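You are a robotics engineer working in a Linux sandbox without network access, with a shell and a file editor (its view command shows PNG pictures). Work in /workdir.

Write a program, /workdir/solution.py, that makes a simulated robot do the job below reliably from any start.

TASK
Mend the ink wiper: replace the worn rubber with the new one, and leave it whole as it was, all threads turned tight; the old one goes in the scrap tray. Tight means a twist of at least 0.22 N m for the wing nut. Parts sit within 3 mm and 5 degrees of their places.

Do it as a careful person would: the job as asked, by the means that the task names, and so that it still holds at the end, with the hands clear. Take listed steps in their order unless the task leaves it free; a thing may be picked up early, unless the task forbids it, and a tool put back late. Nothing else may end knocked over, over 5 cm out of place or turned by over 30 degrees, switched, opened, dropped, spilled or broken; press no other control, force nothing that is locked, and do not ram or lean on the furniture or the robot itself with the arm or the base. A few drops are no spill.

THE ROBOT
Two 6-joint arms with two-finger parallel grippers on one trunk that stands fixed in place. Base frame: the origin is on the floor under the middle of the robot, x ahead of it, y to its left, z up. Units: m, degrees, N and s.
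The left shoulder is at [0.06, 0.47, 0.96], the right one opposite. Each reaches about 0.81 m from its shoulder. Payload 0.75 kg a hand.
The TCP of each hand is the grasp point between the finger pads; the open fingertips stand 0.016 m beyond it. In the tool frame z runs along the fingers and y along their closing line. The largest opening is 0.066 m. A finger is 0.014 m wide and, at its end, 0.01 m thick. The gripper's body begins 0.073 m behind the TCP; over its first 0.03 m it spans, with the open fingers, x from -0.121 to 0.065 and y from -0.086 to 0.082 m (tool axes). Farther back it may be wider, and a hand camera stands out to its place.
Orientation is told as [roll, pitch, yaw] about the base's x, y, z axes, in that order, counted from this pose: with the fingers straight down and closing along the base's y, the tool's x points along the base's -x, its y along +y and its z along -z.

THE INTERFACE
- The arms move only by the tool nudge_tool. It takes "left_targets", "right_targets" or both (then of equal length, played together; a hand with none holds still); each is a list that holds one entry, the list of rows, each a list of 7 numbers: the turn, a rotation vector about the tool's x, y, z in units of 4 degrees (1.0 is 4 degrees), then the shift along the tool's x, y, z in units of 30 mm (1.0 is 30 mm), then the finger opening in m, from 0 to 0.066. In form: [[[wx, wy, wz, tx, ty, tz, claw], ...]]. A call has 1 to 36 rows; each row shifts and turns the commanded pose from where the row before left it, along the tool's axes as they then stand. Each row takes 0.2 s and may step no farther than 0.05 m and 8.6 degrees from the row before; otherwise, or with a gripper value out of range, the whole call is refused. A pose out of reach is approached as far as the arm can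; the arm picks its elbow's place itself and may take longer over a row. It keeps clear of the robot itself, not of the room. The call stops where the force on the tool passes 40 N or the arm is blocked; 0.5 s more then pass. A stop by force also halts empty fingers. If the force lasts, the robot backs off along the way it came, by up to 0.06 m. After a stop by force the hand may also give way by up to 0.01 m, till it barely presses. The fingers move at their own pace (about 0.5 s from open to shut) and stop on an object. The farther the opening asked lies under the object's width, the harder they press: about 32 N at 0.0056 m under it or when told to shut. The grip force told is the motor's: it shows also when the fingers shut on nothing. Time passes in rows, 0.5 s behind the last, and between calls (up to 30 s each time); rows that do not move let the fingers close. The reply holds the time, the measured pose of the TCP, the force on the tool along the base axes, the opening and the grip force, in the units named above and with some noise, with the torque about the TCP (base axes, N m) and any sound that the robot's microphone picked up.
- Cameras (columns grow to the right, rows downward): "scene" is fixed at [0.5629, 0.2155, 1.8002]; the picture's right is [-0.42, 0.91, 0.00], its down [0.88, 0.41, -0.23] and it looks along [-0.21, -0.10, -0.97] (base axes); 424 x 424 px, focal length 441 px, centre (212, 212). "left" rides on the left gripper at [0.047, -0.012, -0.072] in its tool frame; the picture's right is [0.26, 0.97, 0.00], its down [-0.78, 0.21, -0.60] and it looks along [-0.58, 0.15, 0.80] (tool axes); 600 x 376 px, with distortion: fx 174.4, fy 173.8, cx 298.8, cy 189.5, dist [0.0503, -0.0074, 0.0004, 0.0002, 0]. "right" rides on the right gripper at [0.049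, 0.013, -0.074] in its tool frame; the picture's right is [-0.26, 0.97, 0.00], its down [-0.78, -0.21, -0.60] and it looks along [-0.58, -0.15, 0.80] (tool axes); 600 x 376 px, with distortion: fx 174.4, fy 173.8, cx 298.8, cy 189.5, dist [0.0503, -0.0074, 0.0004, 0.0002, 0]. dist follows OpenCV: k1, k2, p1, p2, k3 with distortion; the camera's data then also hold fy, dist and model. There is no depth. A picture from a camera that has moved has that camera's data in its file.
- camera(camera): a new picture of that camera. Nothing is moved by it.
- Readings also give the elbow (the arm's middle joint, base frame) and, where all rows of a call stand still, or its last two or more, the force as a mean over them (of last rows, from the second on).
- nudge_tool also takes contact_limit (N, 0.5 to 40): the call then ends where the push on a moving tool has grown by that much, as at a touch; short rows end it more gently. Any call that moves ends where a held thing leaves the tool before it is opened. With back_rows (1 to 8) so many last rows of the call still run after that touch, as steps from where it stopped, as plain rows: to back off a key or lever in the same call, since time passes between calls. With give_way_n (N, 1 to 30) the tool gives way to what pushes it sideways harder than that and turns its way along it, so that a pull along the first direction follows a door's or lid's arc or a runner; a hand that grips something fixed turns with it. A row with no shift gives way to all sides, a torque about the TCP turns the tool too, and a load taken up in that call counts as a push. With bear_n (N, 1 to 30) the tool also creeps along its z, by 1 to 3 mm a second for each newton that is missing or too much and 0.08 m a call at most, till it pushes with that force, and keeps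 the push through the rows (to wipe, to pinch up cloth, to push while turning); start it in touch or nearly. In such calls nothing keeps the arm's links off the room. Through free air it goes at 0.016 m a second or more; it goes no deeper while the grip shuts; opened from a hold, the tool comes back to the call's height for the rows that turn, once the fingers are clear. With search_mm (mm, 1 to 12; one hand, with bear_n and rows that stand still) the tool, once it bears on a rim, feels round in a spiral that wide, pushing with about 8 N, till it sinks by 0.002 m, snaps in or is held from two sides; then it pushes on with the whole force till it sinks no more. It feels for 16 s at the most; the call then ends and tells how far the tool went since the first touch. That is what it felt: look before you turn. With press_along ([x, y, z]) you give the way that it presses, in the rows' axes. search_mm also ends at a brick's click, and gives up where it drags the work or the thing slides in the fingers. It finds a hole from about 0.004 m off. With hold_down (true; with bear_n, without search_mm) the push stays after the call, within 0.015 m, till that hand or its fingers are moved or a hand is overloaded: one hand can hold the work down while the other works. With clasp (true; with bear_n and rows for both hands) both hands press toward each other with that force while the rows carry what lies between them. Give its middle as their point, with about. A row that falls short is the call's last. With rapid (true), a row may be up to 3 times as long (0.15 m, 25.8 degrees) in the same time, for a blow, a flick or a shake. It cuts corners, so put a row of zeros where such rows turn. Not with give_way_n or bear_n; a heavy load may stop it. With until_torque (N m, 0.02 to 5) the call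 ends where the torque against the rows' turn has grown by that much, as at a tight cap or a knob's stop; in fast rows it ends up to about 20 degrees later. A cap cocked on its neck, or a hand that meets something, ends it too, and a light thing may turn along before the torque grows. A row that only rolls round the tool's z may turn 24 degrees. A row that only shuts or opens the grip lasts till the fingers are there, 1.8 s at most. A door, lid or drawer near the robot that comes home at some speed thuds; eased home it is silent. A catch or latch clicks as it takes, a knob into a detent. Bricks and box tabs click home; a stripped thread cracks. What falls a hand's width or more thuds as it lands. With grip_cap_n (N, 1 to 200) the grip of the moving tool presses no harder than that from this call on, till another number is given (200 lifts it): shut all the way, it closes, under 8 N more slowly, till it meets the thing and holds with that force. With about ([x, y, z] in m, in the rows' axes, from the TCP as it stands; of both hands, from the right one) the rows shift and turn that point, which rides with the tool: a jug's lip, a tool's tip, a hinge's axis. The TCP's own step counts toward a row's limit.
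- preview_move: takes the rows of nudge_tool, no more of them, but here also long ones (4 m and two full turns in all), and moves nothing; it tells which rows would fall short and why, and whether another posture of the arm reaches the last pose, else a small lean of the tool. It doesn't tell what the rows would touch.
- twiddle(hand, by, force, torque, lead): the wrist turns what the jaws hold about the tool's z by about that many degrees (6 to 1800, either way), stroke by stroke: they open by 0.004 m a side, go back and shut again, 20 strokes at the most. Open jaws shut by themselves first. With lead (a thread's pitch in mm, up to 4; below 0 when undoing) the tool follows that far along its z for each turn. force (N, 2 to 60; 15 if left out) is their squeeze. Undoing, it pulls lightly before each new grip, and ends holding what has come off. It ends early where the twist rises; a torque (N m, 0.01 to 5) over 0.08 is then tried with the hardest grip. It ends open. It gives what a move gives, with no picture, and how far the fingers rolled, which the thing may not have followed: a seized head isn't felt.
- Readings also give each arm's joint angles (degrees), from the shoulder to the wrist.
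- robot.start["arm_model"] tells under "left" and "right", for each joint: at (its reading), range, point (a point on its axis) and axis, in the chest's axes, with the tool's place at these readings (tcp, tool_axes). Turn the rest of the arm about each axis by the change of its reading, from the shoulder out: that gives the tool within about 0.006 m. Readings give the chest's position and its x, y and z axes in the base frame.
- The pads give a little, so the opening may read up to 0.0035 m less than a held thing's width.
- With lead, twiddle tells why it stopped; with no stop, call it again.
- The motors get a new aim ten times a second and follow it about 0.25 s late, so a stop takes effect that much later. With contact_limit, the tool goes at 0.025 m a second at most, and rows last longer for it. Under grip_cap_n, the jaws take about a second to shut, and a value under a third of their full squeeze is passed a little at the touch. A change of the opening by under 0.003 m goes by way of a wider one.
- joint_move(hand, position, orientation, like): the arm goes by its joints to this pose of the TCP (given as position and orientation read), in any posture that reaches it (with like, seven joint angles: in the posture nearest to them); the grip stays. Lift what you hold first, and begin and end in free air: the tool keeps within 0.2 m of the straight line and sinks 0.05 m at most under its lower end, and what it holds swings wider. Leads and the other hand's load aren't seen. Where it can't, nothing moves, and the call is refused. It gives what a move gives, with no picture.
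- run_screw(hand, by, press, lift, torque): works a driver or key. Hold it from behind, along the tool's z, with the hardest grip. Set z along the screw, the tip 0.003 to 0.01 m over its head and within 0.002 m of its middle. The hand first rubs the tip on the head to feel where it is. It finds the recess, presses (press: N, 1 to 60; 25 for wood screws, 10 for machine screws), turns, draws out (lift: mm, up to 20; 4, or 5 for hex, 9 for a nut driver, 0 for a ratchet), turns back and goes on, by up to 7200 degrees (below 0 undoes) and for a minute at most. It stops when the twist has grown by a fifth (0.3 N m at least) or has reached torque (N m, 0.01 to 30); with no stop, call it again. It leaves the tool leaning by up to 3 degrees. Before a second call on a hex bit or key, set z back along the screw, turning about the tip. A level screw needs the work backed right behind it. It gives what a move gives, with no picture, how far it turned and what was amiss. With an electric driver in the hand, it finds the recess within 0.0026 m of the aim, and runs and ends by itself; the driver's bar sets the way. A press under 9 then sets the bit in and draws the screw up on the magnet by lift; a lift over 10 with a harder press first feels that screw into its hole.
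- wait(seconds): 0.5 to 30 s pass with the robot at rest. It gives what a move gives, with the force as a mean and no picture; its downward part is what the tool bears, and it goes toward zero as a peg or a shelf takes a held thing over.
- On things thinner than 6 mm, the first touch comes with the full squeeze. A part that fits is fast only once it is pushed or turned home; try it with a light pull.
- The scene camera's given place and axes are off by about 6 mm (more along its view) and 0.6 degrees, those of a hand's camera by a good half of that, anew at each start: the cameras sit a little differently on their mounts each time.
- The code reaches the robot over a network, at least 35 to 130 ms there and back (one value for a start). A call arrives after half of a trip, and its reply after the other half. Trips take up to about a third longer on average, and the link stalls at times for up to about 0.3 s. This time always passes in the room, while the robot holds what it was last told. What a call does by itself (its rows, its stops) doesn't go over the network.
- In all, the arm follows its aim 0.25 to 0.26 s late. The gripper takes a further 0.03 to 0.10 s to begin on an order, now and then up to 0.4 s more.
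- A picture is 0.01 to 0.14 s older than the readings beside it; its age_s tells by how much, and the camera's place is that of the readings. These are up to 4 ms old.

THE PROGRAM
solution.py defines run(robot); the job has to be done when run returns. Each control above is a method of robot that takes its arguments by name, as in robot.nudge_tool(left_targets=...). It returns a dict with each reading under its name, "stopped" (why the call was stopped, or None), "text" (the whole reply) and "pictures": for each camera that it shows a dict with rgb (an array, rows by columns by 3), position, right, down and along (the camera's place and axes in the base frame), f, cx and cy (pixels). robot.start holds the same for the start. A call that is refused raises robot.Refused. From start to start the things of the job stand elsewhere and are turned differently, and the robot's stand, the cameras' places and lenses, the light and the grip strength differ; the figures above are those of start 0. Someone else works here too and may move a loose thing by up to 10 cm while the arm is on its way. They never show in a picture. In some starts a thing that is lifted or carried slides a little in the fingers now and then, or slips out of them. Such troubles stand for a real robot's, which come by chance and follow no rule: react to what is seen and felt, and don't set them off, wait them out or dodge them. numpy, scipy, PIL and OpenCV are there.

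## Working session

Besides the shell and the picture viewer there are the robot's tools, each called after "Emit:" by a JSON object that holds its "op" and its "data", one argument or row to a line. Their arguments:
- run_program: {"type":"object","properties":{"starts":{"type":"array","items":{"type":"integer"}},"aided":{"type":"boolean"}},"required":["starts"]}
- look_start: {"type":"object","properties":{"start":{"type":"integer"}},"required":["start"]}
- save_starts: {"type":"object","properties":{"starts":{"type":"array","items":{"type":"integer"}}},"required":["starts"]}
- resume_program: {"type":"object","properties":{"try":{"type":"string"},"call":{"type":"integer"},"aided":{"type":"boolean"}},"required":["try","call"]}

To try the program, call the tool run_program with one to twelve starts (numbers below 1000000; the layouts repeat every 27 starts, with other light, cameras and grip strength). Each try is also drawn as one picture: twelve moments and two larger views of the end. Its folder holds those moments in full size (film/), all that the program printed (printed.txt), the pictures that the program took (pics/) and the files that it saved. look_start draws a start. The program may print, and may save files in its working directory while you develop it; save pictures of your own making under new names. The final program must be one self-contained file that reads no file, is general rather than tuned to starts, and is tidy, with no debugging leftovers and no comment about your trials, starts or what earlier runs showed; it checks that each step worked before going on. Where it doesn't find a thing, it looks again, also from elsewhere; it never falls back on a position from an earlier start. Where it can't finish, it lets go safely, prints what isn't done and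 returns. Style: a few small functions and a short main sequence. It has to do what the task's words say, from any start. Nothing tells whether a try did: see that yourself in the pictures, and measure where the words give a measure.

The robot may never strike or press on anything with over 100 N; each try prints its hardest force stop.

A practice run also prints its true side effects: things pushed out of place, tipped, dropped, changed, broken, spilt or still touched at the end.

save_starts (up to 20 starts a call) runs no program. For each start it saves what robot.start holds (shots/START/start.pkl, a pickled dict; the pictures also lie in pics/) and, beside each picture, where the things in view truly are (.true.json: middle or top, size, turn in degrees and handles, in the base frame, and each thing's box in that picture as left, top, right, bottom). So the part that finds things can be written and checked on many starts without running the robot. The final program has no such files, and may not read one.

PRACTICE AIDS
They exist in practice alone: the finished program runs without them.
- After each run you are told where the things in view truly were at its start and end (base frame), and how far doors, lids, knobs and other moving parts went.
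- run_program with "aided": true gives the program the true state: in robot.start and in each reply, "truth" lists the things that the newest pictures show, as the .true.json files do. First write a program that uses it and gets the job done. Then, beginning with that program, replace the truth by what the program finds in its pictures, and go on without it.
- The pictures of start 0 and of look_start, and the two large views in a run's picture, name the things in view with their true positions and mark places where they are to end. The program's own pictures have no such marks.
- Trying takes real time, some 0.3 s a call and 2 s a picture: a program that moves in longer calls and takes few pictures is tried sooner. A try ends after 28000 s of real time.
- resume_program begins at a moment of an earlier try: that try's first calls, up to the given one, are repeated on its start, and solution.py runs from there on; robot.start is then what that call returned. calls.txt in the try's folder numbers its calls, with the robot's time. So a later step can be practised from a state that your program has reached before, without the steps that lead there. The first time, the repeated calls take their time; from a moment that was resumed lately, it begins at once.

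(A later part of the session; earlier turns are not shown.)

```bash
cd /workdir/dev && cat p2b_fingers.py p2c_nut.py p3_arm.py
```

```text
# ---------------------------------------------------------------- the fingers in the hand's own pictures
# Points of one finger in the tool frame, in mm, with y counted from its pad.

FINGER_EDGES = [((-.8, 0, 16), (6.8, 0, 16), (0, 0, 1), 8),  # from, to, outward, samples
                ((-2.8, .2, 13.7), (-22.4, 5.5, -41.5), (-1, 0, 0), 24),
                ((8.4, 2.8, 13.8), (13.5, 13.9, -11.5), (1, 0, 0), 14)]
FINGER_HULLS = [[(-2.5, 0, 16.5), (8.5, 0, 16.5), (8.5, 2.5, 16.5), (14, 15, -11), (-23, 5, -42), (-23, 20, -42),
                 (15, 0, -30), (15, 20, -30)],
                [(x, y, z) for y in (14, 46) for x, z in ((5, -12), (14, -16), (18, -23), (19, -31), (-23, -45))],
                [(x, y, z) for y in (0, 46) for x, z in ((15, -30), (-23, -42), (-23, -75), (15, -58))]]


def both_fingers(points, width):
    points = np.asarray(points) / 1000 + (0, .508 * width - .0001, 0)
    return points, points * (1, -1, 1)


def finger_edges(view, width):
    """Outline points of the fingers, their pixels, and the outward directions there (view in the tool frame)."""
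    line = np.vstack([np.linspace(a, b, n) for a, b, _, n in FINGER_EDGES])
    ways = np.vstack([np.tile(np.subtract(b, a), (n, 1)) for a, b, _, n in FINGER_EDGES])
    outward = np.vstack([np.tile(out, (n, 1)) for _, _, out, n in FINGER_EDGES * 2])
    points = np.vstack(both_fingers(line, width))
    pixels, normals = across(view, points, unit(np.vstack([ways, ways * (1, -1, 1)])))
    sense = np.sign(((view.pixels(points + 1e-4 * outward) - pixels) * normals).sum(1, keepdims=True))
    return points, pixels, normals * sense


def find_mount(shots, told):
    """The camera's true pose on the hand, from (view, finger opening) pairs; and the share of edges met."""
    offsets = np.stack(np.meshgrid(*[np.arange(-.0135, .014, .0015)] * 3), -1).reshape(-1, 1, 3)
    score = 0
    for view, width in shots:
        view.pose = told
        points, _, normals = finger_edges(view, width)
        level, pixels = np.log(cv2.GaussianBlur(view.rgb.max(2), (0, 0), 1.5) + 20), view.pixels(points - offsets)
        score += np.minimum(sample(level, pixels + 3 * normals) - sample(level, pixels - 3 * normals), .5).sum(1)
    guess, x = shift(*offsets[score.argmax(), 0]) @ told, np.zeros(6)
    for reach in (5, 4, 3, 2, 2):
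        marks, met = [], []
        for view, width in shots:
            view.pose = guess @ twist(x)
            points, pixels, normals = finger_edges(view, width)
            offset, seen = snap(view, pixels, normals, np.full((len(points), 3), 70.), reach)
            pixels += normals * offset[:, None]
            marks.append((view, points, pixels, normals))
            met.extend(seen & (sample(view.rgb, pixels - 2.5 * normals).max(1) < 120))
        x, miss, _ = settle(lambda v: np.concatenate([((w.pixels(apply(w.pose @ inv(guess @ twist(v)), p)) - q) * n).sum(1)
                                                      for w, p, q, n in marks]),
                            np.repeat([.004, .006], 3), 4. * np.array(met), reach / 4, x)
    return guess @ twist(x), np.mean(np.array(met) & (np.abs(miss) < .7))


def mask_fingers(view, tool, width):
    for hull in FINGER_HULLS:
        for points in both_fingers(hull, width):
            cv2.fillConvexPoly(view.clear, cv2.convexHull(view.pixels(apply(tool, points)).round().astype(np.int32)), 0)
# ---------------------------------------------------------------- a wing nut, by its outline
# Its origin is under the hub, and its x runs along the wings.

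WING = np.array([(r, y, z) for r, z in ((4, 4.5), (7, 8), (11, 20), (16, 18.7), (16, 12), (13.6, 7.7))
                 for y in (-1.5, 1.5)]) / 1000
NUT_HULLS = [np.vstack([RING * .0073 + (0, 0, z) for z in (.0016, .0092)]), WING, WING * (-1, 1, 1)]
NUT_HOLE = RING * .0024 + (0, 0, .008)


def grid(shape):
    return np.mgrid[:shape[0], :shape[1]][::-1].reshape(2, -1).T


def brass(view, pose, reach, others):
    """Around a place: the corner pixel, and +1 where brass shows, -1 where not, 0 where that cannot be told."""
    around = view.pixels(apply(pose, np.vstack([RING * (reach + .024) + (0, 0, z) for z in (-.004, .028)])))
    low = np.clip(around.min(0), 0, np.subtract(view.clear.shape[::-1], 8)).astype(int)
    high = np.clip(around.max(0), low + 8, view.clear.shape[::-1]).astype(int)
    window = np.s_[low[1]:high[1], low[0]:high[0]]
    r, g, b = np.moveaxis(view.rgb[window], -1, 0)
    yellow = np.log((np.minimum(r, g) + 100) / (b + 100))
    behind = cast(others, view.pose[:3, 3], view.rays(grid(r.shape) + low))[1].reshape(*r.shape, 3)
    wood, orange = (cv2.dilate(1. * (behind[..., 0] > k * behind[..., 2]), np.ones((5, 5))) > 0 for k in (1.5, 4))
    plain, votes = (view.clear[window] > 0) & ~orange, np.zeros(r.shape, np.float32)
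    peak = np.sort(yellow * plain, None)[-int(min(nut_area(view, pose), r.size) / 2)]
    for region, usual in ((plain & ~wood, 0), (plain & wood, .2)):
        ground = np.percentile(yellow[region], 40) if region.sum() > 200 else usual
        strength = (yellow[region] - ground) / np.clip(peak - ground, .16, .45)
        votes[region] = np.clip((strength - .5) / .3, np.where(g[region] > 245, -.3, -1), 1)
    return low, votes


def nut_outline(view, pose, low, shape, zoom=1):
    image = np.zeros(shape, np.uint8)
    for hull, ink in (*((h, 1) for h in NUT_HULLS), (NUT_HOLE, 0)):
        corners = ((view.pixels(apply(pose, hull)) - low + .5) * zoom - .5) * 16
        cv2.fillConvexPoly(image, cv2.convexHull(corners.round().astype(np.int32)), ink, shift=4)
    return image


def nut_area(view, pose):
    return max(nut_outline(view, pose, view.pixels(pose[:3, 3]) - 60, (484, 484), 4).sum() / 16, 2)


def fit_nut(view, guess, reach, swing, others, free=(0, 1, 5)):
    """Slide and turn a nut on its plane, then trim the free parts of its pose; share tells how well it matches."""
    low, votes = brass(view, guess, reach, others)
    spots = np.vstack([view.on_plane(grid(votes.shape) + low, guess), np.zeros(3)])
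    spots = spots[np.hypot(*spots[:, :2].T) <= reach]
    pixels, (top, start) = view.pixels(apply(guess, spots)) - low, (-np.inf, guess)
    for degrees in np.arange(-swing, swing + 1, 10):
        outline = nut_outline(view, guess @ turn('z', degrees), view.pixels(guess[:3, 3]) - 60, (121, 121))
        score = sample(cv2.filter2D(votes, -1, outline.astype(np.float32), borderType=cv2.BORDER_CONSTANT), pixels)
        if score.max() > top:
            top, start = score.max(), guess @ shift(*spots[score.argmax()]) @ turn('z', degrees)
    fine = cv2.resize(votes, None, fx=4, fy=4)

    def overlap(v):
        return (fine * nut_outline(view, start @ twist(v), low, fine.shape, 4)).sum() / 16

    x, steps = np.zeros(6), np.diag([.001] * 3 + [.08] * 3)[list(free)]
    top = overlap(x)
    for size in (2, 2, 1, 1, 1, .5, .5, .25, .25, .12, .12):
        for step in np.vstack([steps, -steps]) * size:
            if (value := overlap(x + step)) > top:
                top, x = value, x + step
    return Fit(start @ twist(x), top / nut_area(view, start @ twist(x)), top, None)
# ---------------------------------------------------------------- the arms

OPEN = .066
JOINTS = [0, 1, 3, 4, 5, 6]
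NIMBLE = [0, 4, 5]  # the joints with little play: base, wrist pitch and roll
PLAY = np.radians([.1, .7, .3, .1, .2, .15])  # how far a command must lead each joint before it moves
STIFFNESS = np.array([43, 265, 227, 10, 37, 10])  # N m per radian
HANG = np.array([0, 10.5, 5.5, 0, 0, 0])  # each joint hangs under its command as if the tool bore so many N
WRIST, TIP = .2, .016  # from the wrist to the TCP, and on to the fingertips
SPAN, REACH = .606, .59  # from the shoulder to the wrist: stretched out, and as far as is used
ROLL = 166
BODY, TRUNK = .09, .255  # from the TCP back to the hand's body, and how far forward that must stay
FRICTION, TOUCH = 3, 7.5  # N: what the joints' friction reads as, and the reading that means a touch
CRUISE = BENCH + .085


class Arm:
    """One arm with its camera: kinematics, latest readings, and moves that take up the play of the joints."""

    def __init__(self, robot, side):
        self.robot, self.side = robot, side
        model = robot.start['arm_model'][side]
        chest = frame(np.transpose(robot.start['chest axes']), robot.start['chest position'])
        self.tool = chest @ frame(Rotation.from_matrix(np.transpose(model['tool_axes'])).as_matrix(), model['tcp'])
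        axes = unit(np.array(model['axis'])[JOINTS] @ chest[:3, :3].T)
        self.signs = np.where([1, 0, 0, 0, 0, 1], np.sign(axes[:, 2]), 1)  # base and roll count anticlockwise
        self.axes, self.zero = axes * self.signs[:, None], np.radians(model['at'])[JOINTS] * self.signs
        self.points = apply(chest, np.array(model['point'])[JOINTS])
        self.axes[5], self.points[5] = -self.tool[:3, 2], self.tool[:3, 3]  # so that its rows are pure rolls
        self.shoulder = self.points[1]
        self.skew, self.offset = np.eye(3), np.zeros(3)  # from the pose as read to the true one
        self.bias = np.zeros(6)  # how much more each joint has lately been found to hang
        self.opening, self.anchored, self.calibrated, self.adrift = OPEN, False, False, True
        self.held, self.hold = None, None  # what the fingers hold, and its pose in the tool frame
        self.snags = []  # poses at which the present step has gone wrong
        self.note(robot.start)
        self.command = self.q + self.sag(self.q)
        self.mount = inv(self.pose) @ View(robot.start['pictures'][side]).pose

    def forward(self, q):
        """The tool's pose as read at these joint angles, and its Jacobian."""
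        T, lines = np.eye(4), []
        for point, axis, change in zip(self.points, self.axes, q - self.zero):
            lines.append((apply(T, point), T[:3, :3] @ axis))
            T = T @ shift(*point) @ twist(np.r_[0, 0, 0, axis * change]) @ shift(*-point)
        T = T @ self.tool
        points, axes = np.swapaxes(lines, 0, 1)
        return T, np.c_[np.cross(axes, T[:3, 3] - points), axes].T

    def solve(self, pose, q):
        """The joint angles for a true pose, found from q on."""
        read = frame(self.skew.T @ pose[:3, :3], pose[:3, 3] - self.offset)
        for _ in range(40):
            T, jacobian = self.forward(q)
            miss = np.r_[read[:3, 3] - T[:3, 3], rotvec(read @ inv(T))]
            if np.abs(miss).max() < 1e-5:
                return q
            step = np.linalg.solve(jacobian.T @ jacobian + 1e-6 * np.eye(6), jacobian.T @ miss)
            q = q + step * min(1, .3 / np.abs(step).max())
        raise Trouble(f'the {self.side} arm cannot reach {pose[:3, 3].round(2)}')

    def wrist(self, poses):
        """From the shoulder to the wrist, for true poses of the tool."""
        return poses[..., :3, 3] - self.offset - WRIST * poses[..., :3, 2] @ self.skew - self.shoulder

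    def forearm(self, poses):
        """The forearm's direction in the tool's axes, and the distance from the shoulder to the wrist."""
        wrist = self.wrist(poses)
        length = np.linalg.norm(wrist, axis=-1, keepdims=True)
        dip = np.arccos(np.minimum(length / SPAN, 1)) - np.arcsin(wrist[..., 2:] / length)
        way = np.concatenate([unit(wrist[..., :2]) * np.cos(dip), -np.sin(dip)], -1) @ self.skew.T
        return (way[..., None] * poses[..., :3, :3]).sum(-2), length[..., 0]

    def roll_for(self, poses):
        """About what the last joint reads at these poses; at 0 the camera is on the shoulder's side."""
        way = self.forearm(poses)[0]
        return np.degrees(np.arctan2(-way[..., 1], -way[..., 0]))

    def rolled(self, pose, roll):
        return pose @ turn('z', self.roll_for(pose) - roll)

    def room(self, poses):
        """How far the hand stays from the robot's trunk."""
        return poses[..., 0, 3] - self.offset[0] - BODY * poses[..., :3, 2] @ self.skew[:, 0] - TRUNK

    def effort(self, poses):
        """0 at poses where the arm works with ease, more near its limits, and infinite where it should not go."""
        (way, length), roll, room = self.forearm(shift(z=.03) @ poses), np.abs(self.roll_for(poses)), self.room(poses)
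        effort = np.maximum(length - .56, 0) * 40 + np.maximum(roll - 130, 0) / 60 + np.maximum(.03 - room, 0) * 40
        for snag in self.snags:
            distance = np.linalg.norm(poses[..., :2, 3] - snag[:2, 3], axis=-1)
            effort = effort + .3 * (distance < .05) + ((distance < .012) & (poses[..., :3, 0] @ snag[:3, 0] > .97))
        return np.where((length < REACH) & (way[..., 2] < .94) & (roll < ROLL) & (room > 0), effort, np.inf)

    def toward(self, pose, height):
        """The pose at this height over another, drawn in or out as far as the arm's reach asks."""
        pose = shift(max(-self.room(pose), 0), 0, height - pose[2, 3]) @ pose
        wrist = self.wrist(pose)
        excess = np.linalg.norm(wrist[:2]) - np.sqrt((REACH + .006) ** 2 - wrist[2] ** 2)
        return shift(*-unit(wrist[:2]) * max(excess, 0)) @ pose

    @property
    def aside(self):
        return shift(.26, .52 * np.sign(self.shoulder[1]), 1.02) @ turn('z', 20 * np.sign(self.shoulder[1])) @ DOWN

    @property
    def pose(self):
        return frame(self.skew @ self.read[:3, :3], self.read[:3, 3] + self.offset)

    @property
    def load(self):
        return self.held.weight if self.held else 0

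    @property
    def push(self):
        return self.reply[self.side + '_wrist_force'][2] + self.load

    @property
    def roll(self):
        return np.degrees(self.q[5])

    def anchor(self, seen, known):
        """Correct the readings so that a thing seen at one pose comes to lie at the other."""
        true = known @ inv(seen) @ self.pose
        self.skew, self.offset = true[:3, :3] @ self.read[:3, :3].T, true[:3, 3] - self.read[:3, 3]

    def sag(self, q, push=0):
        """How far the command must lead the joints to carry the arm and its load, and to push down with this force."""
        return self.forward(q)[1][2] * (HANG + self.load - push) / STIFFNESS + self.bias

    def note(self, reply):
        self.reply, side = reply, self.side
        self.read = shift(*reply[side + '_position']) @ turn('xyz', reply[side + '_orientation']) @ DOWN
        self.width = reply[side + '_width']
        self.q = self.solve(self.pose, np.radians(reply[side + '_joint angles'])[JOINTS] * self.signs)

    def send(self, commands, opening=None, **options):
        """Play a chain of joint commands, one row each; tell whether a torque limit ended it."""
        self.opening = self.opening if opening is None else opening
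        aims = [self.forward(q)[0] for q in [self.command, *commands]]
        steps = [inv(a) @ b for a, b in zip(aims, aims[1:])]
        rows = [[*(np.degrees(rotvec(s)) / 4).tolist(), *(s[:3, 3] / .03).tolist(), float(self.opening)] for s in steps]
        before = self.q
        for first in range(0, len(rows), 36):
            self.note(self.robot.nudge_tool(**{self.side + '_targets': [rows[first:first + 36]]}, **options))
            self.command = commands[first:first + 36][-1]
            if stopped := self.reply['stopped']:
                self.command, self.adrift = self.q, True
                if 'until_torque' not in options:
                    raise Trouble(f'the {self.side} arm was stopped: {stopped}')
                return True
        if self.push < (FRICTION + TOUCH) / 2 and (not self.held.mounted if self.held else self.opening):
            self.learn(before, commands)
        return False

    def learn(self, q, commands):
        """Compare where a free move from q should have left the joints with where it has."""
        for aim in commands - self.sag(self.q):
            q = np.clip(q, aim - PLAY, aim + PLAY)
        self.bias[1:3] = np.clip(self.bias + .3 * np.clip(q - self.q, -.017, .017), -.02, .02)[1:3]

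    def stow(self):
        """Go aside, and there set the command outright: at the start and after a stop it is only roughly known."""
        if self.pose[2, 3] < CRUISE + .02:
            self.go(self.toward(self.pose, CRUISE + .04), pace=.02)
        self.go(self.aside, pace=.04)
        command = self.solve(self.aside, self.q)
        read = self.forward(command)[0]
        rpy = Rotation.from_matrix((read @ inv(DOWN))[:3, :3]).as_euler('xyz', degrees=True)
        self.note(self.robot.joint_move(hand=self.side, position=read[:3, 3].tolist(), orientation=rpy.tolist(),
                                        like=self.reply[self.side + '_joint angles']))
        self.command, self.adrift, self.bias = command, False, np.zeros(6)

    def go(self, target, opening=None, pace=.03):
        """Move in a straight line, rolling the wrist the way that its range allows."""
        first = self.pose
        roll = self.roll + wrap(self.roll_for(first) - self.roll) - self.roll_for(target)
        last = target @ turn('z', -roll)
        count = int(max(gap(first, last) / pace, angle(first, last) / 6, (angle(first, last) + abs(roll)) / 7.5)) + 1
        q, lead, commands = self.q, np.clip(self.command - self.q - self.sag(self.q), -PLAY, PLAY), []
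        for part in np.arange(1, count + 1) / count:
            before, q = q, self.solve(blend(first, last, part) @ turn('z', part * roll), q)
            q[5] = np.clip(q[5], -3, 3)
            lead = np.clip(lead + 4 * (q - before), -PLAY, PLAY)
            commands.append(q + lead + self.sag(q))
        self.send([(self.command + commands[0]) / 2, *commands, commands[-1]], opening)

    def travel(self, target, opening=None, height=CRUISE):
        """Go to a pose by way of a height that clears everything on the bench."""
        if gap(self.pose, shift(*target[:2, 3], self.pose[2, 3])) > .01 or angle(self.pose, target) > 10:
            if self.pose[2, 3] < height - .008:
                self.go(self.toward(self.pose, height), pace=.02)
            if target[2, 3] < height - .008:
                self.go(self.toward(target, height), opening)
        self.go(target, opening)

    def aim(self, goal):
        """The tool's pose that puts what it holds at a level goal, leaning as it does now."""
        held = self.pose @ self.hold
        return goal @ inv(flat(held, held[2, 3])) @ self.pose

    def miss(self, target):
        """How far the tool is off a pose, in x, y and heading."""
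        return np.r_[target[:2, 3] - self.pose[:2, 3], rotvec(target @ inv(self.pose))[2]]

    def steer(self, target, rise=0):
        """One small step: the stiff joints make the rise, and the nimble ones bring the tool over the target."""
        jacobian, sag = self.forward(self.q)[1], self.sag(self.q)
        step = np.linalg.solve(jacobian, [0, 0, rise, 0, 0, 0])
        step[NIMBLE] += np.linalg.solve(jacobian[np.ix_([0, 1, 5], NIMBLE)], self.miss(target))
        way = np.where(step < 0, -1, 1)
        lead = (self.command - self.q - sag) * way
        lead = np.where(np.isin(range(6), NIMBLE), np.clip(lead, -2 * PLAY, 2 * PLAY), lead if rise else 0)
        lead = np.maximum(lead, np.minimum(lead + 5 * np.abs(step), PLAY))
        command = self.q + step + lead * way + sag
        count = int(np.abs(command - self.command).max() / .07) + 1
        self.send([self.command + (command - self.command) * (k + 1) / count for k in range(count)])

    def centre(self, target, within=.0004):
        for _ in range(4):
            if (np.abs(self.miss(target)) < (within, within, 15 * within)).all():
                break
            self.steer(target)

    def creep(self, target, pace=.003):
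        """Rise or sink to a pose in small steps; tell whether the tool came down on something before it."""
        way, lost = np.sign(target[2, 3] - self.pose[2, 3]), 0
        while (left := (target[2, 3] - self.pose[2, 3]) * way) > .0007:
            before, step = self.pose[2, 3], np.clip(left, .0015, pace)
            self.steer(target, step * way)
            lost = max(0, lost + step - 1.5 * (self.pose[2, 3] - before) * way)
            if way < 0 and lost > .002 and self.push > TOUCH:
                return True
            if lost > .02:
                raise Trouble(f'something holds the {self.side} hand back')
        return False

    def alight(self, target, within=.0004):
        """Get to a pose closely from just over it; tell whether the tool was held up well short of it."""
        for _ in range(3):
            if abs(target[2, 3] - self.pose[2, 3]) > .0015 and self.creep(target):
                return self.pose[2, 3] > target[2, 3] + .004
            self.centre(target, within)
        return False

    def press(self, force):
        """Press down with this force from where the tool stands, or with none let it rest there."""
        self.send([self.q + self.sag(self.q, force and force + FRICTION)] * (2 if force else 1))

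    def grip(self, opening):
        """Take all push off the tool, then shut or open the fingers."""
        self.held = None
        self.press(0)
        self.send([self.command], opening)

    def spin(self, roll, opening, pace=22, **options):
        """Set the fingers, then roll the last joint to this angle; tell whether a torque limit ended that."""
        rolls = np.linspace(self.command[5], np.radians(roll), int(abs(roll - self.roll) / (pace - 1)) + 2)
        return self.send([np.r_[self.command[:5], r] for r in rolls], opening, **options)

    def face(self, target, opening):
        """Roll the last joint till the tool is turned like this pose."""
        self.spin(self.roll + self.roll_for(target) - self.roll_for(self.pose), opening)

    def look(self):
        view = View(self.robot.camera(camera=self.side)['pictures'][self.side])
        view.pose = self.pose @ self.mount
        mask_fingers(view, self.pose, self.width)
        return view

    def calibrate(self):
        """Find where the camera sits, by the fingers at three openings."""
        shots = []
        for opening in (.025, .045, OPEN):
            self.send([self.command] * 2, opening)
            shots.append((self.look(), self.width))
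            shots[-1][0].clear[:] = 1
        mount, share = find_mount(shots, self.mount)
        if share > .6:
            self.mount, self.calibrated = mount, True
```

```bash
cd /workdir/dev && cat p4_bench.py p5_plan.py
```

```text
# ---------------------------------------------------------------- grips

Grip = namedtuple('Grip', 'pose width cost')  # the pose is the tool's, in the frame of what it holds
WINGS, AROUND = .0335, .046  # across a nut's wing tips, and the opening that passes round them
SLACK = .012  # how much wider than a thing the fingers open round it


def strip_grip(box, along, lean, flip, cant, rise):
    """A grip across a strip: so far toward the camera's side, leaning that way, and canted sideways."""
    (_, near, bottom), (_, far, _) = box[:2]
    height = .0008 + rise + .005 * abs(np.sin(np.radians(lean))) - (far - near) / 2 * abs(np.sin(np.radians(cant)))
    pose = shift(0, (near + far) / 2, bottom + height) @ turn('z', flip) @ shift(x=-along) @ turn('yx', (-lean, cant))
    cost = 20 * abs(along - .01) + abs(lean) / 25 + abs(cant) / 4 + 200 * rise
    return Grip(pose @ DOWN @ shift(-.003, 0, -TIP), far - near, cost)


def strip_grips(box, places=(.01, -.005, .025, -.02, .04, -.035, .055, -.05)):
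    """The grips on a strip, the two plain ones first; each with its canted forms."""
    return [[strip_grip(box, *basic, *form) for form in product((0, 7, -7, 14, -14), (0, .003))]
            for basic in product(places, (0, 10, 20, 28, -12), (0, 180))]


NUT_GRIPS = [[Grip(shift(z=.015) @ turn('z', flip) @ turn('y', -lean) @ shift(z=.007) @ DOWN, WINGS, lean / 25)]
             for lean in (0, 14, 28) for flip in (90, -90)]
HANDLE_GRIPS = sum(strip_grips(HANDLE[3]._replace(low=(-.09, .031, BED + .001)), (.01, -.005)), [])
CLAMPED_GRIPS = sum(strip_grips(placed(BAR, z=BED + THICK)[0], (.01, -.005)), [])


def hand_points(opening):
    """Points on the underside of the hand, in the tool frame."""
    rows = (((-2, 8), (0, 2), 16), ((-6, 10), (0, 6), 7), ((-12, 13), (0, 14), -11),
            ((0, 11), (22, 34, 46), -13), ((18, -20), (16, 46), -24))
    finger = [(x, y, z) for xs, ys, z in rows for x in xs for y in ys]
    return np.vstack([*both_fingers(finger, opening), list(product((-.121, .065), (-.086, .086), [-.073]))])


# ---------------------------------------------------------------- the bench: what lies where, and where there is room

MAP, MAP_HALF, MAP_GRAIN = shift(.5, 0, BENCH), (.32, .6), .002


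def footprint(boxes, margin=0):
    """Points all over the ground that a body covers."""
    low, high = np.min([b.low for b in boxes], 0) - margin, np.max([b.high for b in boxes], 0) + margin
    return np.array(list(product(*(np.linspace(a, b, int((b - a) / .01) + 2) for a, b in zip(low[:2], high[:2])), [0])))


def spread(poses, points):
    """The same points in each of many poses."""
    return points @ np.swapaxes(poses[..., :3, :3], -1, -2) + poses[..., None, :3, 3]


def cells(points):
    return np.round((points[..., :2] - MAP[:2, 3] + MAP_HALF) / MAP_GRAIN).astype(np.int32)


def under(image, points):
    """What a map holds under these points."""
    column, row = np.moveaxis(np.clip(cells(points), 0, np.subtract(image.shape[::-1], 1)), -1, 0)
    return image[row, column]


def relief(bodies, margin):
    """A map of the heights of these bodies, each widened by a margin."""
    image = np.full([int(2 * h / MAP_GRAIN + 1.5) for h in MAP_HALF[::-1]], BENCH)
    tops = [apply(pose, list(product((x0 - margin, x1 + margin), (y0 - margin, y1 + margin), [z1])))
            for boxes, pose in bodies for (x0, y0, _), (x1, y1, z1), *_ in boxes]
    for top in sorted(tops, key=lambda corners: corners[:, 2].max()):
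        cv2.fillConvexPoly(image, cv2.convexHull(cells(top)), top[:, 2].max())
    return image


class Part:
    """A thing on the bench; one with a seat belongs there on the handle."""

    def __init__(self, name, boxes, weight=0, seat=None, mounted=False):
        self.name, self.boxes, self.weight, self.seat, self.mounted = name, boxes, weight, seat, mounted
        self.grips = [] if seat is None else NUT_GRIPS if boxes is NUT else strip_grips(boxes[0])
        self.pose, self.tight = None, False


class Bench:
    """All that is known of the things on the bench."""

    def __init__(self):
        self.wiper = Part('wiper', HANDLE, 4)
        self.worn = Part('worn rubber', WORN, .8, shift(z=BED), True)
        self.new = Part('new rubber', NEW, .8, shift(z=BED))
        self.bar = Part('clamp bar', BAR, 1, shift(z=BED + THICK), True)
        self.nuts = [Part('wing nut', NUT, 0, shift(x, 0, SEATED), True) for x in (-STUD, STUD)]
        self.tray, self.board = Part('scrap tray', TRAY), Part('spares board', BOARD)
        self.parts = [self.wiper, self.tray, self.new, self.board, self.worn, self.bar, *self.nuts]
        self.clutter, self.edge = None, np.inf

    def shape(self, part, *but):
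        """A thing's boxes; the wiper's are those of the handle with all that is on it."""
        on_it = [p for p in self.parts if p.mounted and part is self.wiper and p not in but]
        return part.boxes + [box for p in on_it for box in placed(p.boxes, *p.seat[:3, 3])]

    def place(self, part):
        return self.wiper.pose @ part.seat if part.mounted else part.pose

    def bodies(self, *but):
        return [(self.shape(p, *but), p.pose) for p in self.parts if not (p.pose is None or p.mounted or p in but)]

    def seek(self, view, part, reach, swing, grain=.002, height=None):
        """Where a part shows best in a picture, near its last known pose if it has one; and how well."""
        plane = shift(.45, 0, BENCH + .012 * (part is self.new))
        if part.pose is not None:
            plane = flat(part.pose, height or part.pose[2, 3])
        if part.boxes is NUT:
            return fit_nut(view, plane, reach, min(swing, 90), self.bodies(part))[:2]
        pose, match = search(view, self.shape(part), plane, reach, swing, grain)
        return right_way_round(view, pose) if part.boxes is NEW else pose, match

    def update(self, view, parts):
        """Bring these things' poses up to date from a wide picture; return those that it does not show."""
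        missing = []
        for part in parts:
            faint = part is self.board or part.boxes is NUT
            still = 0 if part.pose is None else self.seek(view, part, .016, 4)[1]
            if still < (.25 if faint else .6):
                pose, match = self.seek(view, part, (.24, .5) if part.pose is None else .15, 180, .004)
                if match > max(still + .2, .15 if part is self.board else .35):
                    part.pose = pose
                    part.pose = self.seek(view, part, .008, 4)[0]
                elif still < .3:
                    missing.append(part)
        return missing

    def locate(self, view, part, others, leeway=UNSURE):
        """A thing's exact pose in a near picture, sought first close to where it was and then farther round."""
        best, boxes = Fit(part.pose, 0, 0, None), self.shape(part)
        heights = [BENCH] if part.seat is None else [part.pose[2, 3], BENCH, BENCH + .008, BENCH + .018, BENCH + .027]
        for (reach, swing), height in product(((.025, 12), (.14, 180)), heights):
            if part.boxes is NUT:
                fit = fit_nut(view, flat(part.pose, height), reach, 90, others)
                fits = [fit] if np.abs(under(relief(others, 0), apply(fit.pose, RING * .008)) - height).min() < .003 else []
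            else:
                found = self.seek(view, part, reach, swing, reach / 70 + .0016, height)[0]
                tilts = (0, 16, -16) if part.seat is not None and best.share < .7 else (0,)
                fits = [fit_edges(view, boxes, guess, others, leeway)
                        for guess in [part.pose] + [found @ turn('x', a) for a in tilts]]
            best = max([best, *fits], key=lambda fit: fit.share * fit.count)
            if best.share > (.45 if part.boxes is NUT else .7) and best.count > 40:
                return best.pose
        if best.share < (.35 if part.boxes is NUT else .5) or best.count < 40:
            raise Trouble(f'the {part.name} is not where it was')
        return best.pose

    def chart(self, view):
        """Mark what is neither bare bench nor a known thing, and how far forward the bench surely goes."""
        rgb, known = plan(view, MAP, MAP_HALF, MAP_GRAIN)
        level = rgb.mean(-1)
        tint = rgb / (level[..., None] + 30)
        odd = np.ptp(tint - np.median(tint[known], 0), axis=-1) > .2
        odd |= level < .6 * cv2.medianBlur(np.clip(level, 0, 255).astype(np.uint8), 41)
        self.clutter = ~known | ((cv2.blur(1. * odd, (5, 5)) > .35) & (relief(self.bodies(), .02) == BENCH))
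        self.edge = min(self.edge, *(apply(p.pose, footprint(p.boxes))[:, 0].min()
                                     for p in (self.wiper, self.tray, self.board) if p.pose is not None))

    def apart(self, part, margin):
        """Whether a part lies off the wiper by this margin."""
        ground = relief([(self.shape(self.wiper, part), self.wiper.pose)], margin)
        return not part.mounted and under(ground, apply(part.pose, footprint(part.boxes))).max() == BENCH

    def scrapped(self):
        """Whether the worn rubber lies within the tray's walls."""
        points = apply(inv(self.tray.pose) @ self.place(self.worn), footprint(WORN))
        return (np.abs(points) < (.117, .057, .02)).all()

    def rests(self, part, poses, margin):
        """Those of these poses at which a part lies level and clear on the bench or the board, set down there."""
        ground = relief(self.bodies(part), 0)
        ground[self.clutter | (relief(self.bodies(part, self.board), 0) > BENCH)] = np.nan
        base = spread(poses, footprint(part.boxes))[..., 0]
        poses = poses[(base.min(1) > self.edge - .01) & (base.mean(1) > self.edge + .025)]
        heights = under(ground, spread(poses, footprint(self.shape(part), margin)))
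        poses[:, 2, 3] = heights[:, 0]
        return poses[(np.ptp(heights, axis=1) == 0) & (heights[:, 0] < BENCH + .01)]

    def spots(self, part):
        """Free poses for a part all over the bench."""
        places = np.array([shift(x, y) for x in np.arange(self.edge, .68, .015) for y in np.arange(-.45, .55, .015)])
        middle = shift(*-footprint(part.boxes).mean(0))
        turns = range(0, 180, 45) if part.boxes is NUT else range(0, 360, 15)
        return np.vstack([self.rests(part, places @ turn('z', a) @ middle, .012) for a in turns])

    def hindrances(self, part, margin):
        """The heights that the hand must keep over while it holds a part, with this margin round the other things."""
        nuts = [(NUT, self.wiper.pose @ nut.seat) for nut in self.nuts if margin > .005 and part is not self.wiper]
        return relief(self.bodies(part) + nuts, margin) - .004

    def at_wiper(self, part):
        """The same for work on the wiper itself, whose shape is known closely."""
        wiper = relief([(self.shape(self.wiper, part), self.wiper.pose)], .001)
        return np.maximum(relief(self.bodies(part, self.wiper), .005) - .004, np.where(wiper > BENCH, wiper - .001, 0))
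# ---------------------------------------------------------------- choosing arms, grips and places

Leg = namedtuple('Leg', 'arm grip goal last')


def holds(arms, poses, grips, heights):
    """What each hold costs, by pose and by (arm, grip); infinite where the hand cannot be."""
    table = np.full((len(poses), len(arms), len(grips)), np.inf)
    for g, grip in enumerate(grips):
        tools = np.reshape(poses, (-1, 4, 4)) @ grip.pose
        efforts = np.transpose([arm.effort(tools) for arm in arms])
        rows = np.flatnonzero(np.isfinite(efforts).any(1))
        points = spread(tools[rows], hand_points(grip.width + SLACK))
        rows = rows[(points[..., 2] > under(heights, points)).all(1)]
        table[rows, :, g] = efforts[rows] + grip.cost / 2
    return table.reshape(len(poses), len(arms) * len(grips))


def takes(bench, arms, part):
    """For each arm with each grip, what taking a part costs, and the grip's best form; it is canted only toward level."""
    here, forms = bench.place(part), sum(part.grips, [])
    heights = bench.at_wiper(part) if part.mounted else bench.hindrances(part, .003)
    heights[heights < here[2, 3] - .001] = 0
    costs = holds(arms, [here], forms, heights).reshape(len(arms), -1)
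    costs[:, [abs((here @ form.pose)[2, 1]) > abs(here[2, 1]) + .02 for form in forms]] = np.inf
    costs = costs.reshape(len(arms) * len(part.grips), -1)
    return costs.min(1), [(arm, grips[k]) for (arm, grips), k in zip(product(arms, part.grips), costs.argmin(1))]


def tray_goals(tray):
    """Poses at which the worn rubber may be let go in the tray, the lowest and most central first."""
    places = sorted(product((0, .012, -.012), (0, .007, -.007), (0, 6, -6), (0, 180)), key=lambda p: np.count_nonzero(p[:3]))
    return [tray @ shift(x, y, z) @ turn('z', a + b) @ shift(*-footprint(WORN).mean(0))
            for z in (.008, .018, .028) for x, y, a, b in places]


def endings(bench, arms, part, grips):
    """Where a part is to end, and what it costs to bring it there with each arm and grip."""
    if part is bench.worn:
        goals = tray_goals(bench.tray.pose)
        return goals, holds(arms, goals, grips, bench.hindrances(part, .005)) + .02 * np.arange(len(goals))[:, None]
    goals = [bench.wiper.pose @ part.seat @ turn('z', a) for a in ((0, 90) if part.boxes is NUT else (0,))]
    costs = np.array([grip.cost for _ in arms for grip in grips])
    if part.boxes is NUT:
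        costs[costs > .3] = np.inf
    return goals, holds(arms, goals, grips, bench.at_wiper(part)) + costs


def next_leg(bench, arms, part, park=False):
    """The first leg of a part's cheapest way to its end, by free spots where the grip or the hand must change.

    With park, that leg ends on a spot out of the way. If a hand holds the part, it begins in that grip.
    """
    grips, spots = [forms[0] for forms in part.grips], bench.spots(part)
    holder = next((arm for arm in arms if arm.held is part), None)
    if holder:
        grips.append(present_grip(holder))
        options = list(product(arms, grips))
        first = [0 if arm is holder and grip is grips[-1] else np.inf for arm, grip in options]
    else:
        first, options = takes(bench, arms, part)
    goals, ends = endings(bench, arms, part, grips)
    between = np.min([holds(arms, spots, grips, bench.hindrances(part, margin)) + cost
                      for margin, cost in ((.035, 0), (.02, .7), (.008, 2))], 0)
    detour = 2 + 2 * np.linalg.norm(spots[:, :3, 3] - bench.wiper.pose[:3, 3], axis=1) + 40 * (spots[:, 2, 3] - BENCH)
    to_go = ends.min(0)
    for _ in range(3):
        onward = (between + to_go).min(1, initial=np.inf) + detour
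        to_go = np.minimum(to_go, (between + onward[:, None]).min(0, initial=np.inf))
    onward = (between + to_go).min(1, initial=np.inf) + detour
    if park:
        ends, onward = ends + np.inf, np.minimum(onward, 15 + detour) + 6 * np.maximum(.22 - np.abs(spots[:, 1, 3]), 0)
    total = np.vstack([ends, between + onward[:, None]]) + first
    if not np.isfinite(total.min()):
        raise Trouble(f'there is no way to move the {part.name}')
    place, option = np.unravel_index(total.argmin(), total.shape)
    return Leg(*options[option], [*goals, *spots][place], place < len(goals))


def plain_grip(arm):
    """The uncanted grip that is most like the one that an arm has on its part."""
    pose = inv(arm.hold)
    grips = [forms[0] for forms in arm.held.grips] or HANDLE_GRIPS + CLAMPED_GRIPS
    return min(grips, key=lambda grip: gap(grip.pose, pose) + angle(grip.pose, pose) / 900)


def present_grip(arm):
    """The grip that an arm has on its part; the fingertips are taken to lie no lower than planned."""
    pose, like = inv(arm.hold), plain_grip(arm)
    pose[2, 3] = max(pose[2, 3], like.pose[2, 3])
    return like._replace(pose=pose)


def nut_effort(arm, nuts):
    """An arm's effort in turning nuts at these poses."""
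    tools = nuts.copy()
    tools[..., :3, :3] = (turn('z', -45 * np.sign(arm.shoulder[1])) @ DOWN)[:3, :3]
    return arm.effort(tools)


def station_cost(bench, arms, parts, wipers):
    """How hard it is to work on these parts, the first above all, at these poses of the wiper.

    Any arm may take a nut or the bar; a rubber is best taken by the arm on the side of where it goes or comes from.
    """
    costs = []
    for part in parts:
        side = {bench.worn: bench.tray, bench.new: bench.new}.get(part)
        hands = [min(arms, key=lambda arm: np.linalg.norm(arm.shoulder - side.pose[:3, 3]))] if side else arms
        if part.boxes is NUT:
            ways = [2 * nut_effort(arm, wipers @ part.seat) for arm in hands]
        else:
            ways = [arm.effort(wipers @ (part.seat @ grip.pose)) + grip.cost
                    for arm in hands for grip, *_ in part.grips if abs(grip.pose[0, 3]) < .02]
        costs.append(np.min(ways, 0))
    return costs[0] + np.minimum(costs[1:], 7).sum(0)


def wiper_leg(bench, arms, cost):
    """The short move of the wiper that is best by this cost of its pose, or None if it lies well enough."""
    wiper, steps, now = bench.wiper, np.arange(-.12, .121, .01), cost(bench.wiper.pose[None])[0]
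    if now < 2.5:
        return None
    goals = np.array([shift(x, y) @ wiper.pose @ turn('z', a) for x, y, a in product(steps, steps, range(-56, 57, 8))])
    goals = bench.rests(wiper, goals, .006)
    goals = goals[goals[:, 2, 3] == BENCH]
    grips = HANDLE_GRIPS + (CLAMPED_GRIPS if all(nut.mounted for nut in bench.nuts) else [])
    first = holds(arms, [wiper.pose], grips, bench.at_wiper(wiper))
    grips = [grips[g] for g in np.argsort(first.reshape(len(arms), -1), axis=1)[:, :12].ravel()]
    total = holds(arms, [wiper.pose], grips, bench.at_wiper(wiper))
    total = total + holds(arms, goals, grips, bench.hindrances(wiper, .005))
    loose = [(part.boxes, part.pose) for part in (bench.new, bench.bar, *bench.nuts) if not part.mounted]
    crowded = under(relief(loose, .03), spread(goals, footprint(bench.shape(wiper)))).max(1) > BENCH
    way = [10 * gap(goal, wiper.pose) + angle(goal, wiper.pose) / 90 for goal in goals]
    total = total / 2 + (cost(goals) + way + 3 * crowded)[:, None]
    if total.min(initial=np.inf) + 2 >= now:
        return None
    place, option = np.unravel_index(total.argmin(), total.shape)
    return Leg(*list(product(arms, grips))[option], goals[place], True)
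```

```bash
cd /workdir/dev && cat p6_job.py p7_nuts.py
```

```text
# ---------------------------------------------------------------- looking at things and moving them


class Hands:
    """The two arms at the bench."""

    def __init__(self, robot):
        self.robot, self.bench = robot, Bench()
        self.arms = [Arm(robot, side) for side in ('left', 'right')]

    @property
    def holder(self):
        return next((arm for arm in self.arms if arm.held), None)

    def retire(self, *but):
        """Take the empty hands out of the way."""
        for arm in self.arms:
            if not arm.held and (arm.adrift or (arm not in but and gap(arm.pose, arm.aside) > .05)):
                arm.stow()

    def survey(self, *sought):
        """Look over the whole bench; what is sought and does not show there is looked for with the hands' cameras."""
        bench = self.bench
        self.retire()
        view = View(self.robot.camera(camera='scene')['pictures']['scene'])
        loose = [part for part in bench.parts if not part.mounted and not self.holds(part)]
        missing = bench.update(view, [part for part in loose if part.boxes is not NUT or part in sought])
        missing = [part for part in missing if part in sought]
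        for across, arm in product((.15, .38), self.arms):
            if missing and not self.holder:
                self.retire(arm)
                arm.go(arm.rolled(shift(.32, across * np.sign(arm.shoulder[1]), BENCH + .2) @ DOWN, 0), OPEN)
                missing = bench.update(arm.look(), missing)
        for part in missing:
            if part.pose is None:
                raise Trouble(f'the {part.name} was not found')
        bench.chart(view)

    def holds(self, part):
        return any(arm.held is part for arm in self.arms)

    def overlook(self, arm, part):
        """Bring a hand to where its camera has a good view of a thing."""
        self.retire(arm)
        place = self.bench.place(part)
        pose = arm.rolled(shift(*place[:3, 3]) @ DOWN, 0) @ shift(x=.02)
        arm.travel(arm.toward(pose, BENCH + .11), OPEN)

    def use(self, arm):
        """Clear the way for an arm; before its first work, true up its camera and its readings at the wiper."""
        self.retire(arm)
        if not arm.anchored:
            self.overlook(arm, self.bench.wiper)
            arm.calibrate()
            known = self.bench.wiper.pose
            seen = self.bench.locate(arm.look(), self.bench.wiper, self.bench.bodies(self.bench.wiper))
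            arm.anchor(seen, known if gap(seen, known) < .035 and angle(seen, known) < 12 else flat(seen, BENCH))
            arm.anchored = True

    def others(self, arm, part):
        """What may hide a part from a hand's camera."""
        others = self.bench.bodies(part, arm.held)
        if arm.held and arm.held is not part:
            others.append((HELD_NUT if arm.held.boxes is NUT else self.bench.shape(arm.held), arm.pose @ arm.hold))
        return others

    def inspect(self, arm, part, leeway=UNSURE, view=None):
        """Find a thing, or the wiper if it is on it, with a hand's camera; wiper and tray also tell what is level."""
        view, part = view or arm.look(), self.bench.wiper if part.mounted else part
        part.pose = seen = self.bench.locate(view, part, self.others(arm, part), leeway)
        if part.seat is None and angle(seen, flat(seen, BENCH)) < 8:
            part.pose = flat(seen, BENCH)
            arm.anchor(seen, part.pose)
            view.pose = arm.pose @ arm.mount
        return view

    def regard(self, arm, view):
        """See how the held part lies in the fingers."""
        part, guess, others = arm.held, arm.pose @ arm.hold, self.others(arm, arm.held)
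        if part.boxes is NUT:
            fit = fit_nut(view, guess, .004, 20, others)
        else:
            square = arm.pose @ inv(plain_grip(arm).pose)
            fits = (fit_edges(view, self.bench.shape(part), pose, others, (.006, .002, .003, .04, .1, .02))
                    for pose in (guess, square, guess @ shift(.008), guess @ shift(-.008)))
            fit = max(fits, key=lambda f: f.share * f.count)
        if fit.share > .45:
            arm.hold = inv(arm.pose) @ fit.pose
        elif part.boxes is not NUT or arm.width < WINGS - .005:
            raise Trouble(f'the {part.name} does not sit in the fingers as it should')

    def close_on(self, arm, part, width):
        """Shut the fingers on a part and check by their opening that they have it."""
        hold = inv(arm.pose) @ self.bench.place(part)
        arm.grip(0)
        if not width - .0045 < arm.width < width + .003:
            raise Trouble(f'the fingers did not close on the {part.name}')
        arm.held, arm.hold = part, hold

    def let_go(self, arm):
        """Open the fingers from what they hold, and rise from it."""
        part = arm.held
        part.pose = arm.pose @ arm.hold
        arm.grip(min(arm.width + SLACK + .002, OPEN))
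        arm.creep(shift(z=.016) @ arm.pose, .004)
        arm.go(arm.toward(arm.pose, arm.pose[2, 3] + .045), pace=.02)

    def take(self, arm, part, grip):
        """Pick a part up in this grip; give up if it turns out to lie elsewhere than was planned for."""
        self.use(arm)
        planned = self.bench.place(part)
        for height in (.06, .022):
            target = self.bench.place(part) @ grip.pose
            arm.travel(arm.toward(target, target[2, 3] + height), min(grip.width + SLACK, OPEN))
            self.inspect(arm, part)
            if gap(planned, self.bench.place(part)) > .012 or angle(planned, self.bench.place(part)) > 12:
                return
        target = self.bench.place(part) @ grip.pose
        arm.centre(target)
        if part.boxes is NUT:
            target = self.feel_ground(arm, part, grip)
        for side in (0, .004, -.004):
            if side:
                arm.creep(shift(z=.004) @ arm.pose)
                arm.centre(target @ shift(y=side))
            if not arm.alight(target @ shift(y=side)):
                break
        else:
            raise Trouble(f'the fingers met something over the {part.name}')
        self.close_on(arm, part, grip.width)
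        arm.hold = shift(y=side) @ arm.hold
        self.lift(arm, STUD_TOP - part.seat[2, 3] + .006 if part.mounted else .01)

    def feel_ground(self, arm, nut, grip):
        """Touch what a loose nut stands on, so that a last look from there tells exactly where to grip."""
        ground = nut.pose[2, 3]
        if arm.creep(shift(z=-.014) @ nut.pose @ grip.pose):
            tip = apply(arm.pose, (0, 0, TIP))[2]
            if abs(ground - tip) > .008:
                raise Trouble('the fingers met something beside the wing nut')
            arm.offset[2] += ground - tip
        arm.creep(shift(z=.004) @ arm.pose)
        nut.pose = fit_nut(arm.look(), nut.pose, .005, 20, self.bench.bodies(nut)).pose
        return nut.pose @ grip.pose

    def lift(self, arm, height):
        """Draw the held part straight up, then look at how it lies in the fingers."""
        part = arm.held
        part.mounted, part.pose = False, self.bench.place(part)
        arm.creep(shift(z=height) @ arm.pose)
        self.regard(arm, arm.look())

    def lay(self, arm, goal):
        """Set the held part down at a pose, by touch."""
        part, target = arm.held, goal @ inv(arm.hold)
        arm.travel(arm.toward(target, target[2, 3] + .012))
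        if arm.creep(shift(z=-.012) @ arm.aim(goal)) and (arm.pose @ arm.hold)[2, 3] > goal[2, 3] + .012:
            raise Trouble(f'the {part.name} met something on its way down')
        self.let_go(arm)
        part.pose = flat(part.pose, goal[2, 3])
        self.inspect(arm, part)

    def scrap(self, arm):
        """Lay the worn rubber in the tray, after a look at that, and see that it lies inside."""
        bench, part = self.bench, arm.held
        arm.travel(arm.toward(next_leg(bench, self.arms, part).goal @ inv(arm.hold), CRUISE + .02))
        self.regard(arm, self.inspect(arm, bench.tray, FAIR))
        leg = next_leg(bench, self.arms, part)
        target = leg.goal @ inv(arm.hold)
        if leg.last:
            arm.travel(arm.toward(target, max(target[2, 3] + .03, BENCH + .06)))
            arm.creep(arm.aim(leg.goal), .004)
            self.let_go(arm)
            part.pose = flat(part.pose, BENCH + .004)
            self.inspect(arm, part)

    def hover(self, arm, goal, leeway=SURE):
        """Bring the held part to a pose over the wiper, look at both from there, and centre it."""
        wiper = self.bench.wiper
        target = wiper.pose @ goal @ inv(arm.hold)
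        if leeway is not SURE:
            arm.travel(arm.toward(target, target[2, 3]))
        elif near(arm.pose, target, .015, 3):
            arm.creep(arm.aim(wiper.pose @ goal), .004)
        else:
            arm.go(shift(z=.006) @ target, pace=.012)
        self.regard(arm, self.inspect(arm, wiper, leeway))
        if leeway is SURE:
            arm.centre(arm.aim(wiper.pose @ goal))

    def seat(self, arm):
        """Slip the held strip over the studs and down to its seat; as it hides the wiper, look first from beside it."""
        part, wiper = arm.held, self.bench.wiper
        self.hover(arm, shift(0, -.045, STUD_TOP + .02), FAIR)
        self.hover(arm, shift(z=STUD_TOP + .008))
        for x, y in np.array([(0, 0), (0, 0), (1, 0), (-1, 0), (0, 1), (0, -1), (2, 0), (-2, 0)]) / 1000:
            self.hover(arm, shift(x, y, STUD_TOP + .003))
            arm.creep(arm.aim(wiper.pose @ shift(x, y, -.003) @ part.seat), .002)
            if (arm.pose @ arm.hold)[2, 3] < BENCH + part.seat[2, 3] + .004:
                self.let_go(arm)
                return self.check_seat(arm, part)
        raise Trouble(f'the {part.name} does not go over the studs')

    def check_seat(self, arm, part):
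        """See whether a loose strip near the wiper lies on its seat."""
        bench = self.bench
        view = self.inspect(arm, part)
        part.mounted = near(part.pose, bench.wiper.pose @ part.seat, .012, 8)
        if part.mounted:
            seen = inv(arm.pose) @ part.pose
            self.inspect(arm, bench.wiper, view=view)
            part.pose = arm.pose @ seen
            part.mounted = near(part.pose, bench.place(part), .003, 5)

    def examine(self, part):
        """Look closely at a part with the nearer hand."""
        arm = min(self.arms, key=lambda a: np.linalg.norm(a.shoulder - self.bench.place(part)[:3, 3]))
        self.use(arm)
        self.overlook(arm, part)
        if part.mounted or part.seat is None or part.boxes is NUT:
            self.inspect(arm, part)
        else:
            self.check_seat(arm, part)

    def shift_wiper(self, cost):
        """Carry the wiper to where this cost of its pose is low, if it does not lie well enough."""
        wiper = self.bench.wiper
        for _ in range(4):
            if not wiper_leg(self.bench, self.arms, cost):
                return
            self.examine(wiper)
            if leg := wiper_leg(self.bench, self.arms, cost):
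                self.take(leg.arm, wiper, leg.grip)
            if self.holds(wiper):
                way = np.array([blend(wiper.pose, leg.goal, k / 8) for k in range(1, 8)])
                if len(self.bench.rests(wiper, way, 0)) == len(way):
                    leg.arm.go(shift(z=.012) @ leg.goal @ inv(leg.arm.hold), pace=.012)
                self.lay(leg.arm, leg.goal)


def near(A, B, distance, degrees):
    return gap(A, B) < distance and angle(A, B) < degrees
# ---------------------------------------------------------------- the wing nuts


class Threads(Hands):
    """The hands' work on the wing nuts."""

    def size_up(self, arm, nut, doubt):
        """See how a nut on its stud points and how high it stands; within the doubt, the counted height holds."""
        view, bench = self.inspect(arm, nut), self.bench
        fit = fit_nut(view, bench.place(nut), 0, 90, bench.bodies(nut), free=(2, 5))
        if fit.share < .3:
            nut.pose, nut.mounted = flat(fit.pose, BENCH), False
            raise Trouble('a wing nut is not on its stud')
        seat = inv(bench.wiper.pose) @ fit.pose
        height = np.clip(nut.seat[2, 3], seat[2, 3] - doubt, seat[2, 3] + doubt)
        nut.seat = flat(seat, max(height, SEATED))

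    def over_nut(self, arm, nut, sense, across=0):
        """The tool's pose on a nut's wings that leaves the most roll in this sense; +1 undoes."""
        poses = [self.bench.place(nut) @ turn('z', across) @ grip.pose for grip, in NUT_GRIPS[:2]]
        return min((p for p in poses if abs(arm.roll_for(p)) < ROLL - 3), key=lambda p: sense * arm.roll_for(p))

    def approach(self, nut, sense, across=0):
        """Bring the open fingers of the better arm to just over a nut on its stud."""
        self.examine(nut)
        arm = min(self.arms, key=lambda a: nut_effort(a, self.bench.place(nut)))
        if np.isinf(nut_effort(arm, self.bench.place(nut))):
            raise Trouble('a wing nut is out of reach')
        self.use(arm)
        target = arm.rolled(self.over_nut(arm, nut, sense), 0)
        for height in (.045, .024):
            arm.travel(arm.toward(target, target[2, 3] + height), AROUND, target[2, 3] + height)
            self.size_up(arm, nut, .002)
            target = self.over_nut(arm, nut, sense, across)
        arm.centre(target)
        return arm

    def stroke(self, arm, nut, sense, press, look, **options):
        """Grip a nut by its wing tips and give it up to half a turn; tell whether the torque limit ended that."""
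        arm.face(self.over_nut(arm, nut, sense), AROUND)
        if look:
            self.size_up(arm, nut, .001)
        if arm.alight(self.over_nut(arm, nut, sense), .0008):
            raise Trouble('the fingers met something over a wing nut')
        self.close_on(arm, nut, WINGS)
        return self.wind(arm, nut, np.clip(arm.roll + 180 * sense, -160, 160), press, **options)

    def wind(self, arm, nut, end, press, **options):
        """Roll the held nut on its thread, pressing the wiper down, and keep count of its height."""
        start = arm.roll
        if press:
            arm.press(press)
        stopped = arm.spin(end, 0, **options)
        nut.seat = shift(z=PITCH * (arm.roll - start) / 360) @ nut.seat @ turn('z', arm.roll - start)
        arm.hold = inv(arm.pose) @ self.bench.place(nut)
        return stopped

    def comes_off(self, arm, nut):
        """Try whether the held nut lifts off its stud; if the wiper comes along, set it down again."""
        start = arm.pose
        arm.creep(shift(z=.008) @ start)
        nut.mounted = False
        self.inspect(arm, self.bench.wiper)
        nut.pose = arm.pose @ arm.hold
        nut.mounted = (inv(self.bench.wiper.pose) @ nut.pose)[2, 3] < FREE + .004
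        if nut.mounted:
            arm.creep(shift(z=-.008) @ arm.pose)
        return not nut.mounted

    def unscrew(self, nut):
        """Turn a nut till it comes off in the fingers."""
        arm = self.approach(nut, 1)
        for count in range(30):
            height = nut.seat[2, 3]
            self.stroke(arm, nut, 1, 10 * (height < SEATED + .0004), count % 3 == 1 or height > FREE - .0012)
            if (nut.seat[2, 3] > FREE - .0003 or count > 15) and self.comes_off(arm, nut):
                return self.lift(arm, .006)
            arm.grip(AROUND)
        raise Trouble('a wing nut does not come off')

    def start_nut(self, arm):
        """Set the held nut on its stud and give it a first long turn."""
        nut, wiper = arm.held, self.bench.wiper
        stud = shift(nut.seat[0, 3], 0, FREE)
        stud = inv(wiper.pose) @ arm.rolled(wiper.pose @ stud @ inv(arm.hold), 150) @ arm.hold
        stud = shift(nut.seat[0, 3], 0, FREE) @ turn('z', heading(stud))
        self.hover(arm, shift(z=.035) @ stud, FAIR)
        self.hover(arm, shift(z=.012) @ stud)
        for _ in range(4):
            self.hover(arm, shift(z=.004) @ stud)
            arm.creep(arm.aim(wiper.pose @ stud @ shift(z=-.005)), .002)
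            self.regard(arm, self.inspect(arm, wiper))
            if np.abs(arm.miss(arm.aim(wiper.pose @ stud))[:2]).max() < .001:
                break
        nut.seat, nut.mounted = stud, True
        self.wind(arm, nut, -160, 4, pace=12)
        self.let_go(arm)

    def run_down(self, nut):
        """Turn a nut down its stud till it meets the bar."""
        arm = self.approach(nut, -1)
        for count in range(24):
            late = nut.seat[2, 3] < SEATED + .0017
            stopped = self.stroke(arm, nut, -1, 9 if nut.seat[2, 3] < FREE - .002 else 4, count % 2 == 0,
                                  pace=7 if late else 22, until_torque=.12)
            arm.grip(AROUND)
            if stopped and nut.seat[2, 3] < SEATED + .002:
                return arm.creep(shift(z=.016) @ arm.pose, .004)
            if count > 5 and nut.seat[2, 3] > FREE - .0016:
                break
        raise Trouble('a wing nut does not run down its thread')

    def tighten(self, nut):
        """Grip a nut across its wings, lean on its hub, and turn till the wrist's give shows ample torque."""
        nut.seat = flat(nut.seat, SEATED)
        arm = self.approach(nut, -1, 90)
        target = self.over_nut(arm, nut, -1, 90)
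        arm.grip(.01)
        arm.creep(target, .002)
        self.close_on(arm, nut, .005)
        arm.press(17)
        for _ in range(30):
            arm.send([arm.command - np.radians([0, 0, 0, 0, 0, 2])])
            if arm.roll - np.degrees(arm.command[5]) > 2.4:
                break
        else:
            raise Trouble('a wing nut does not get tight')
        arm.spin(np.degrees(arm.command[5]) - 8, 0, pace=3)
        self.let_go(arm)
        nut.tight = True
```

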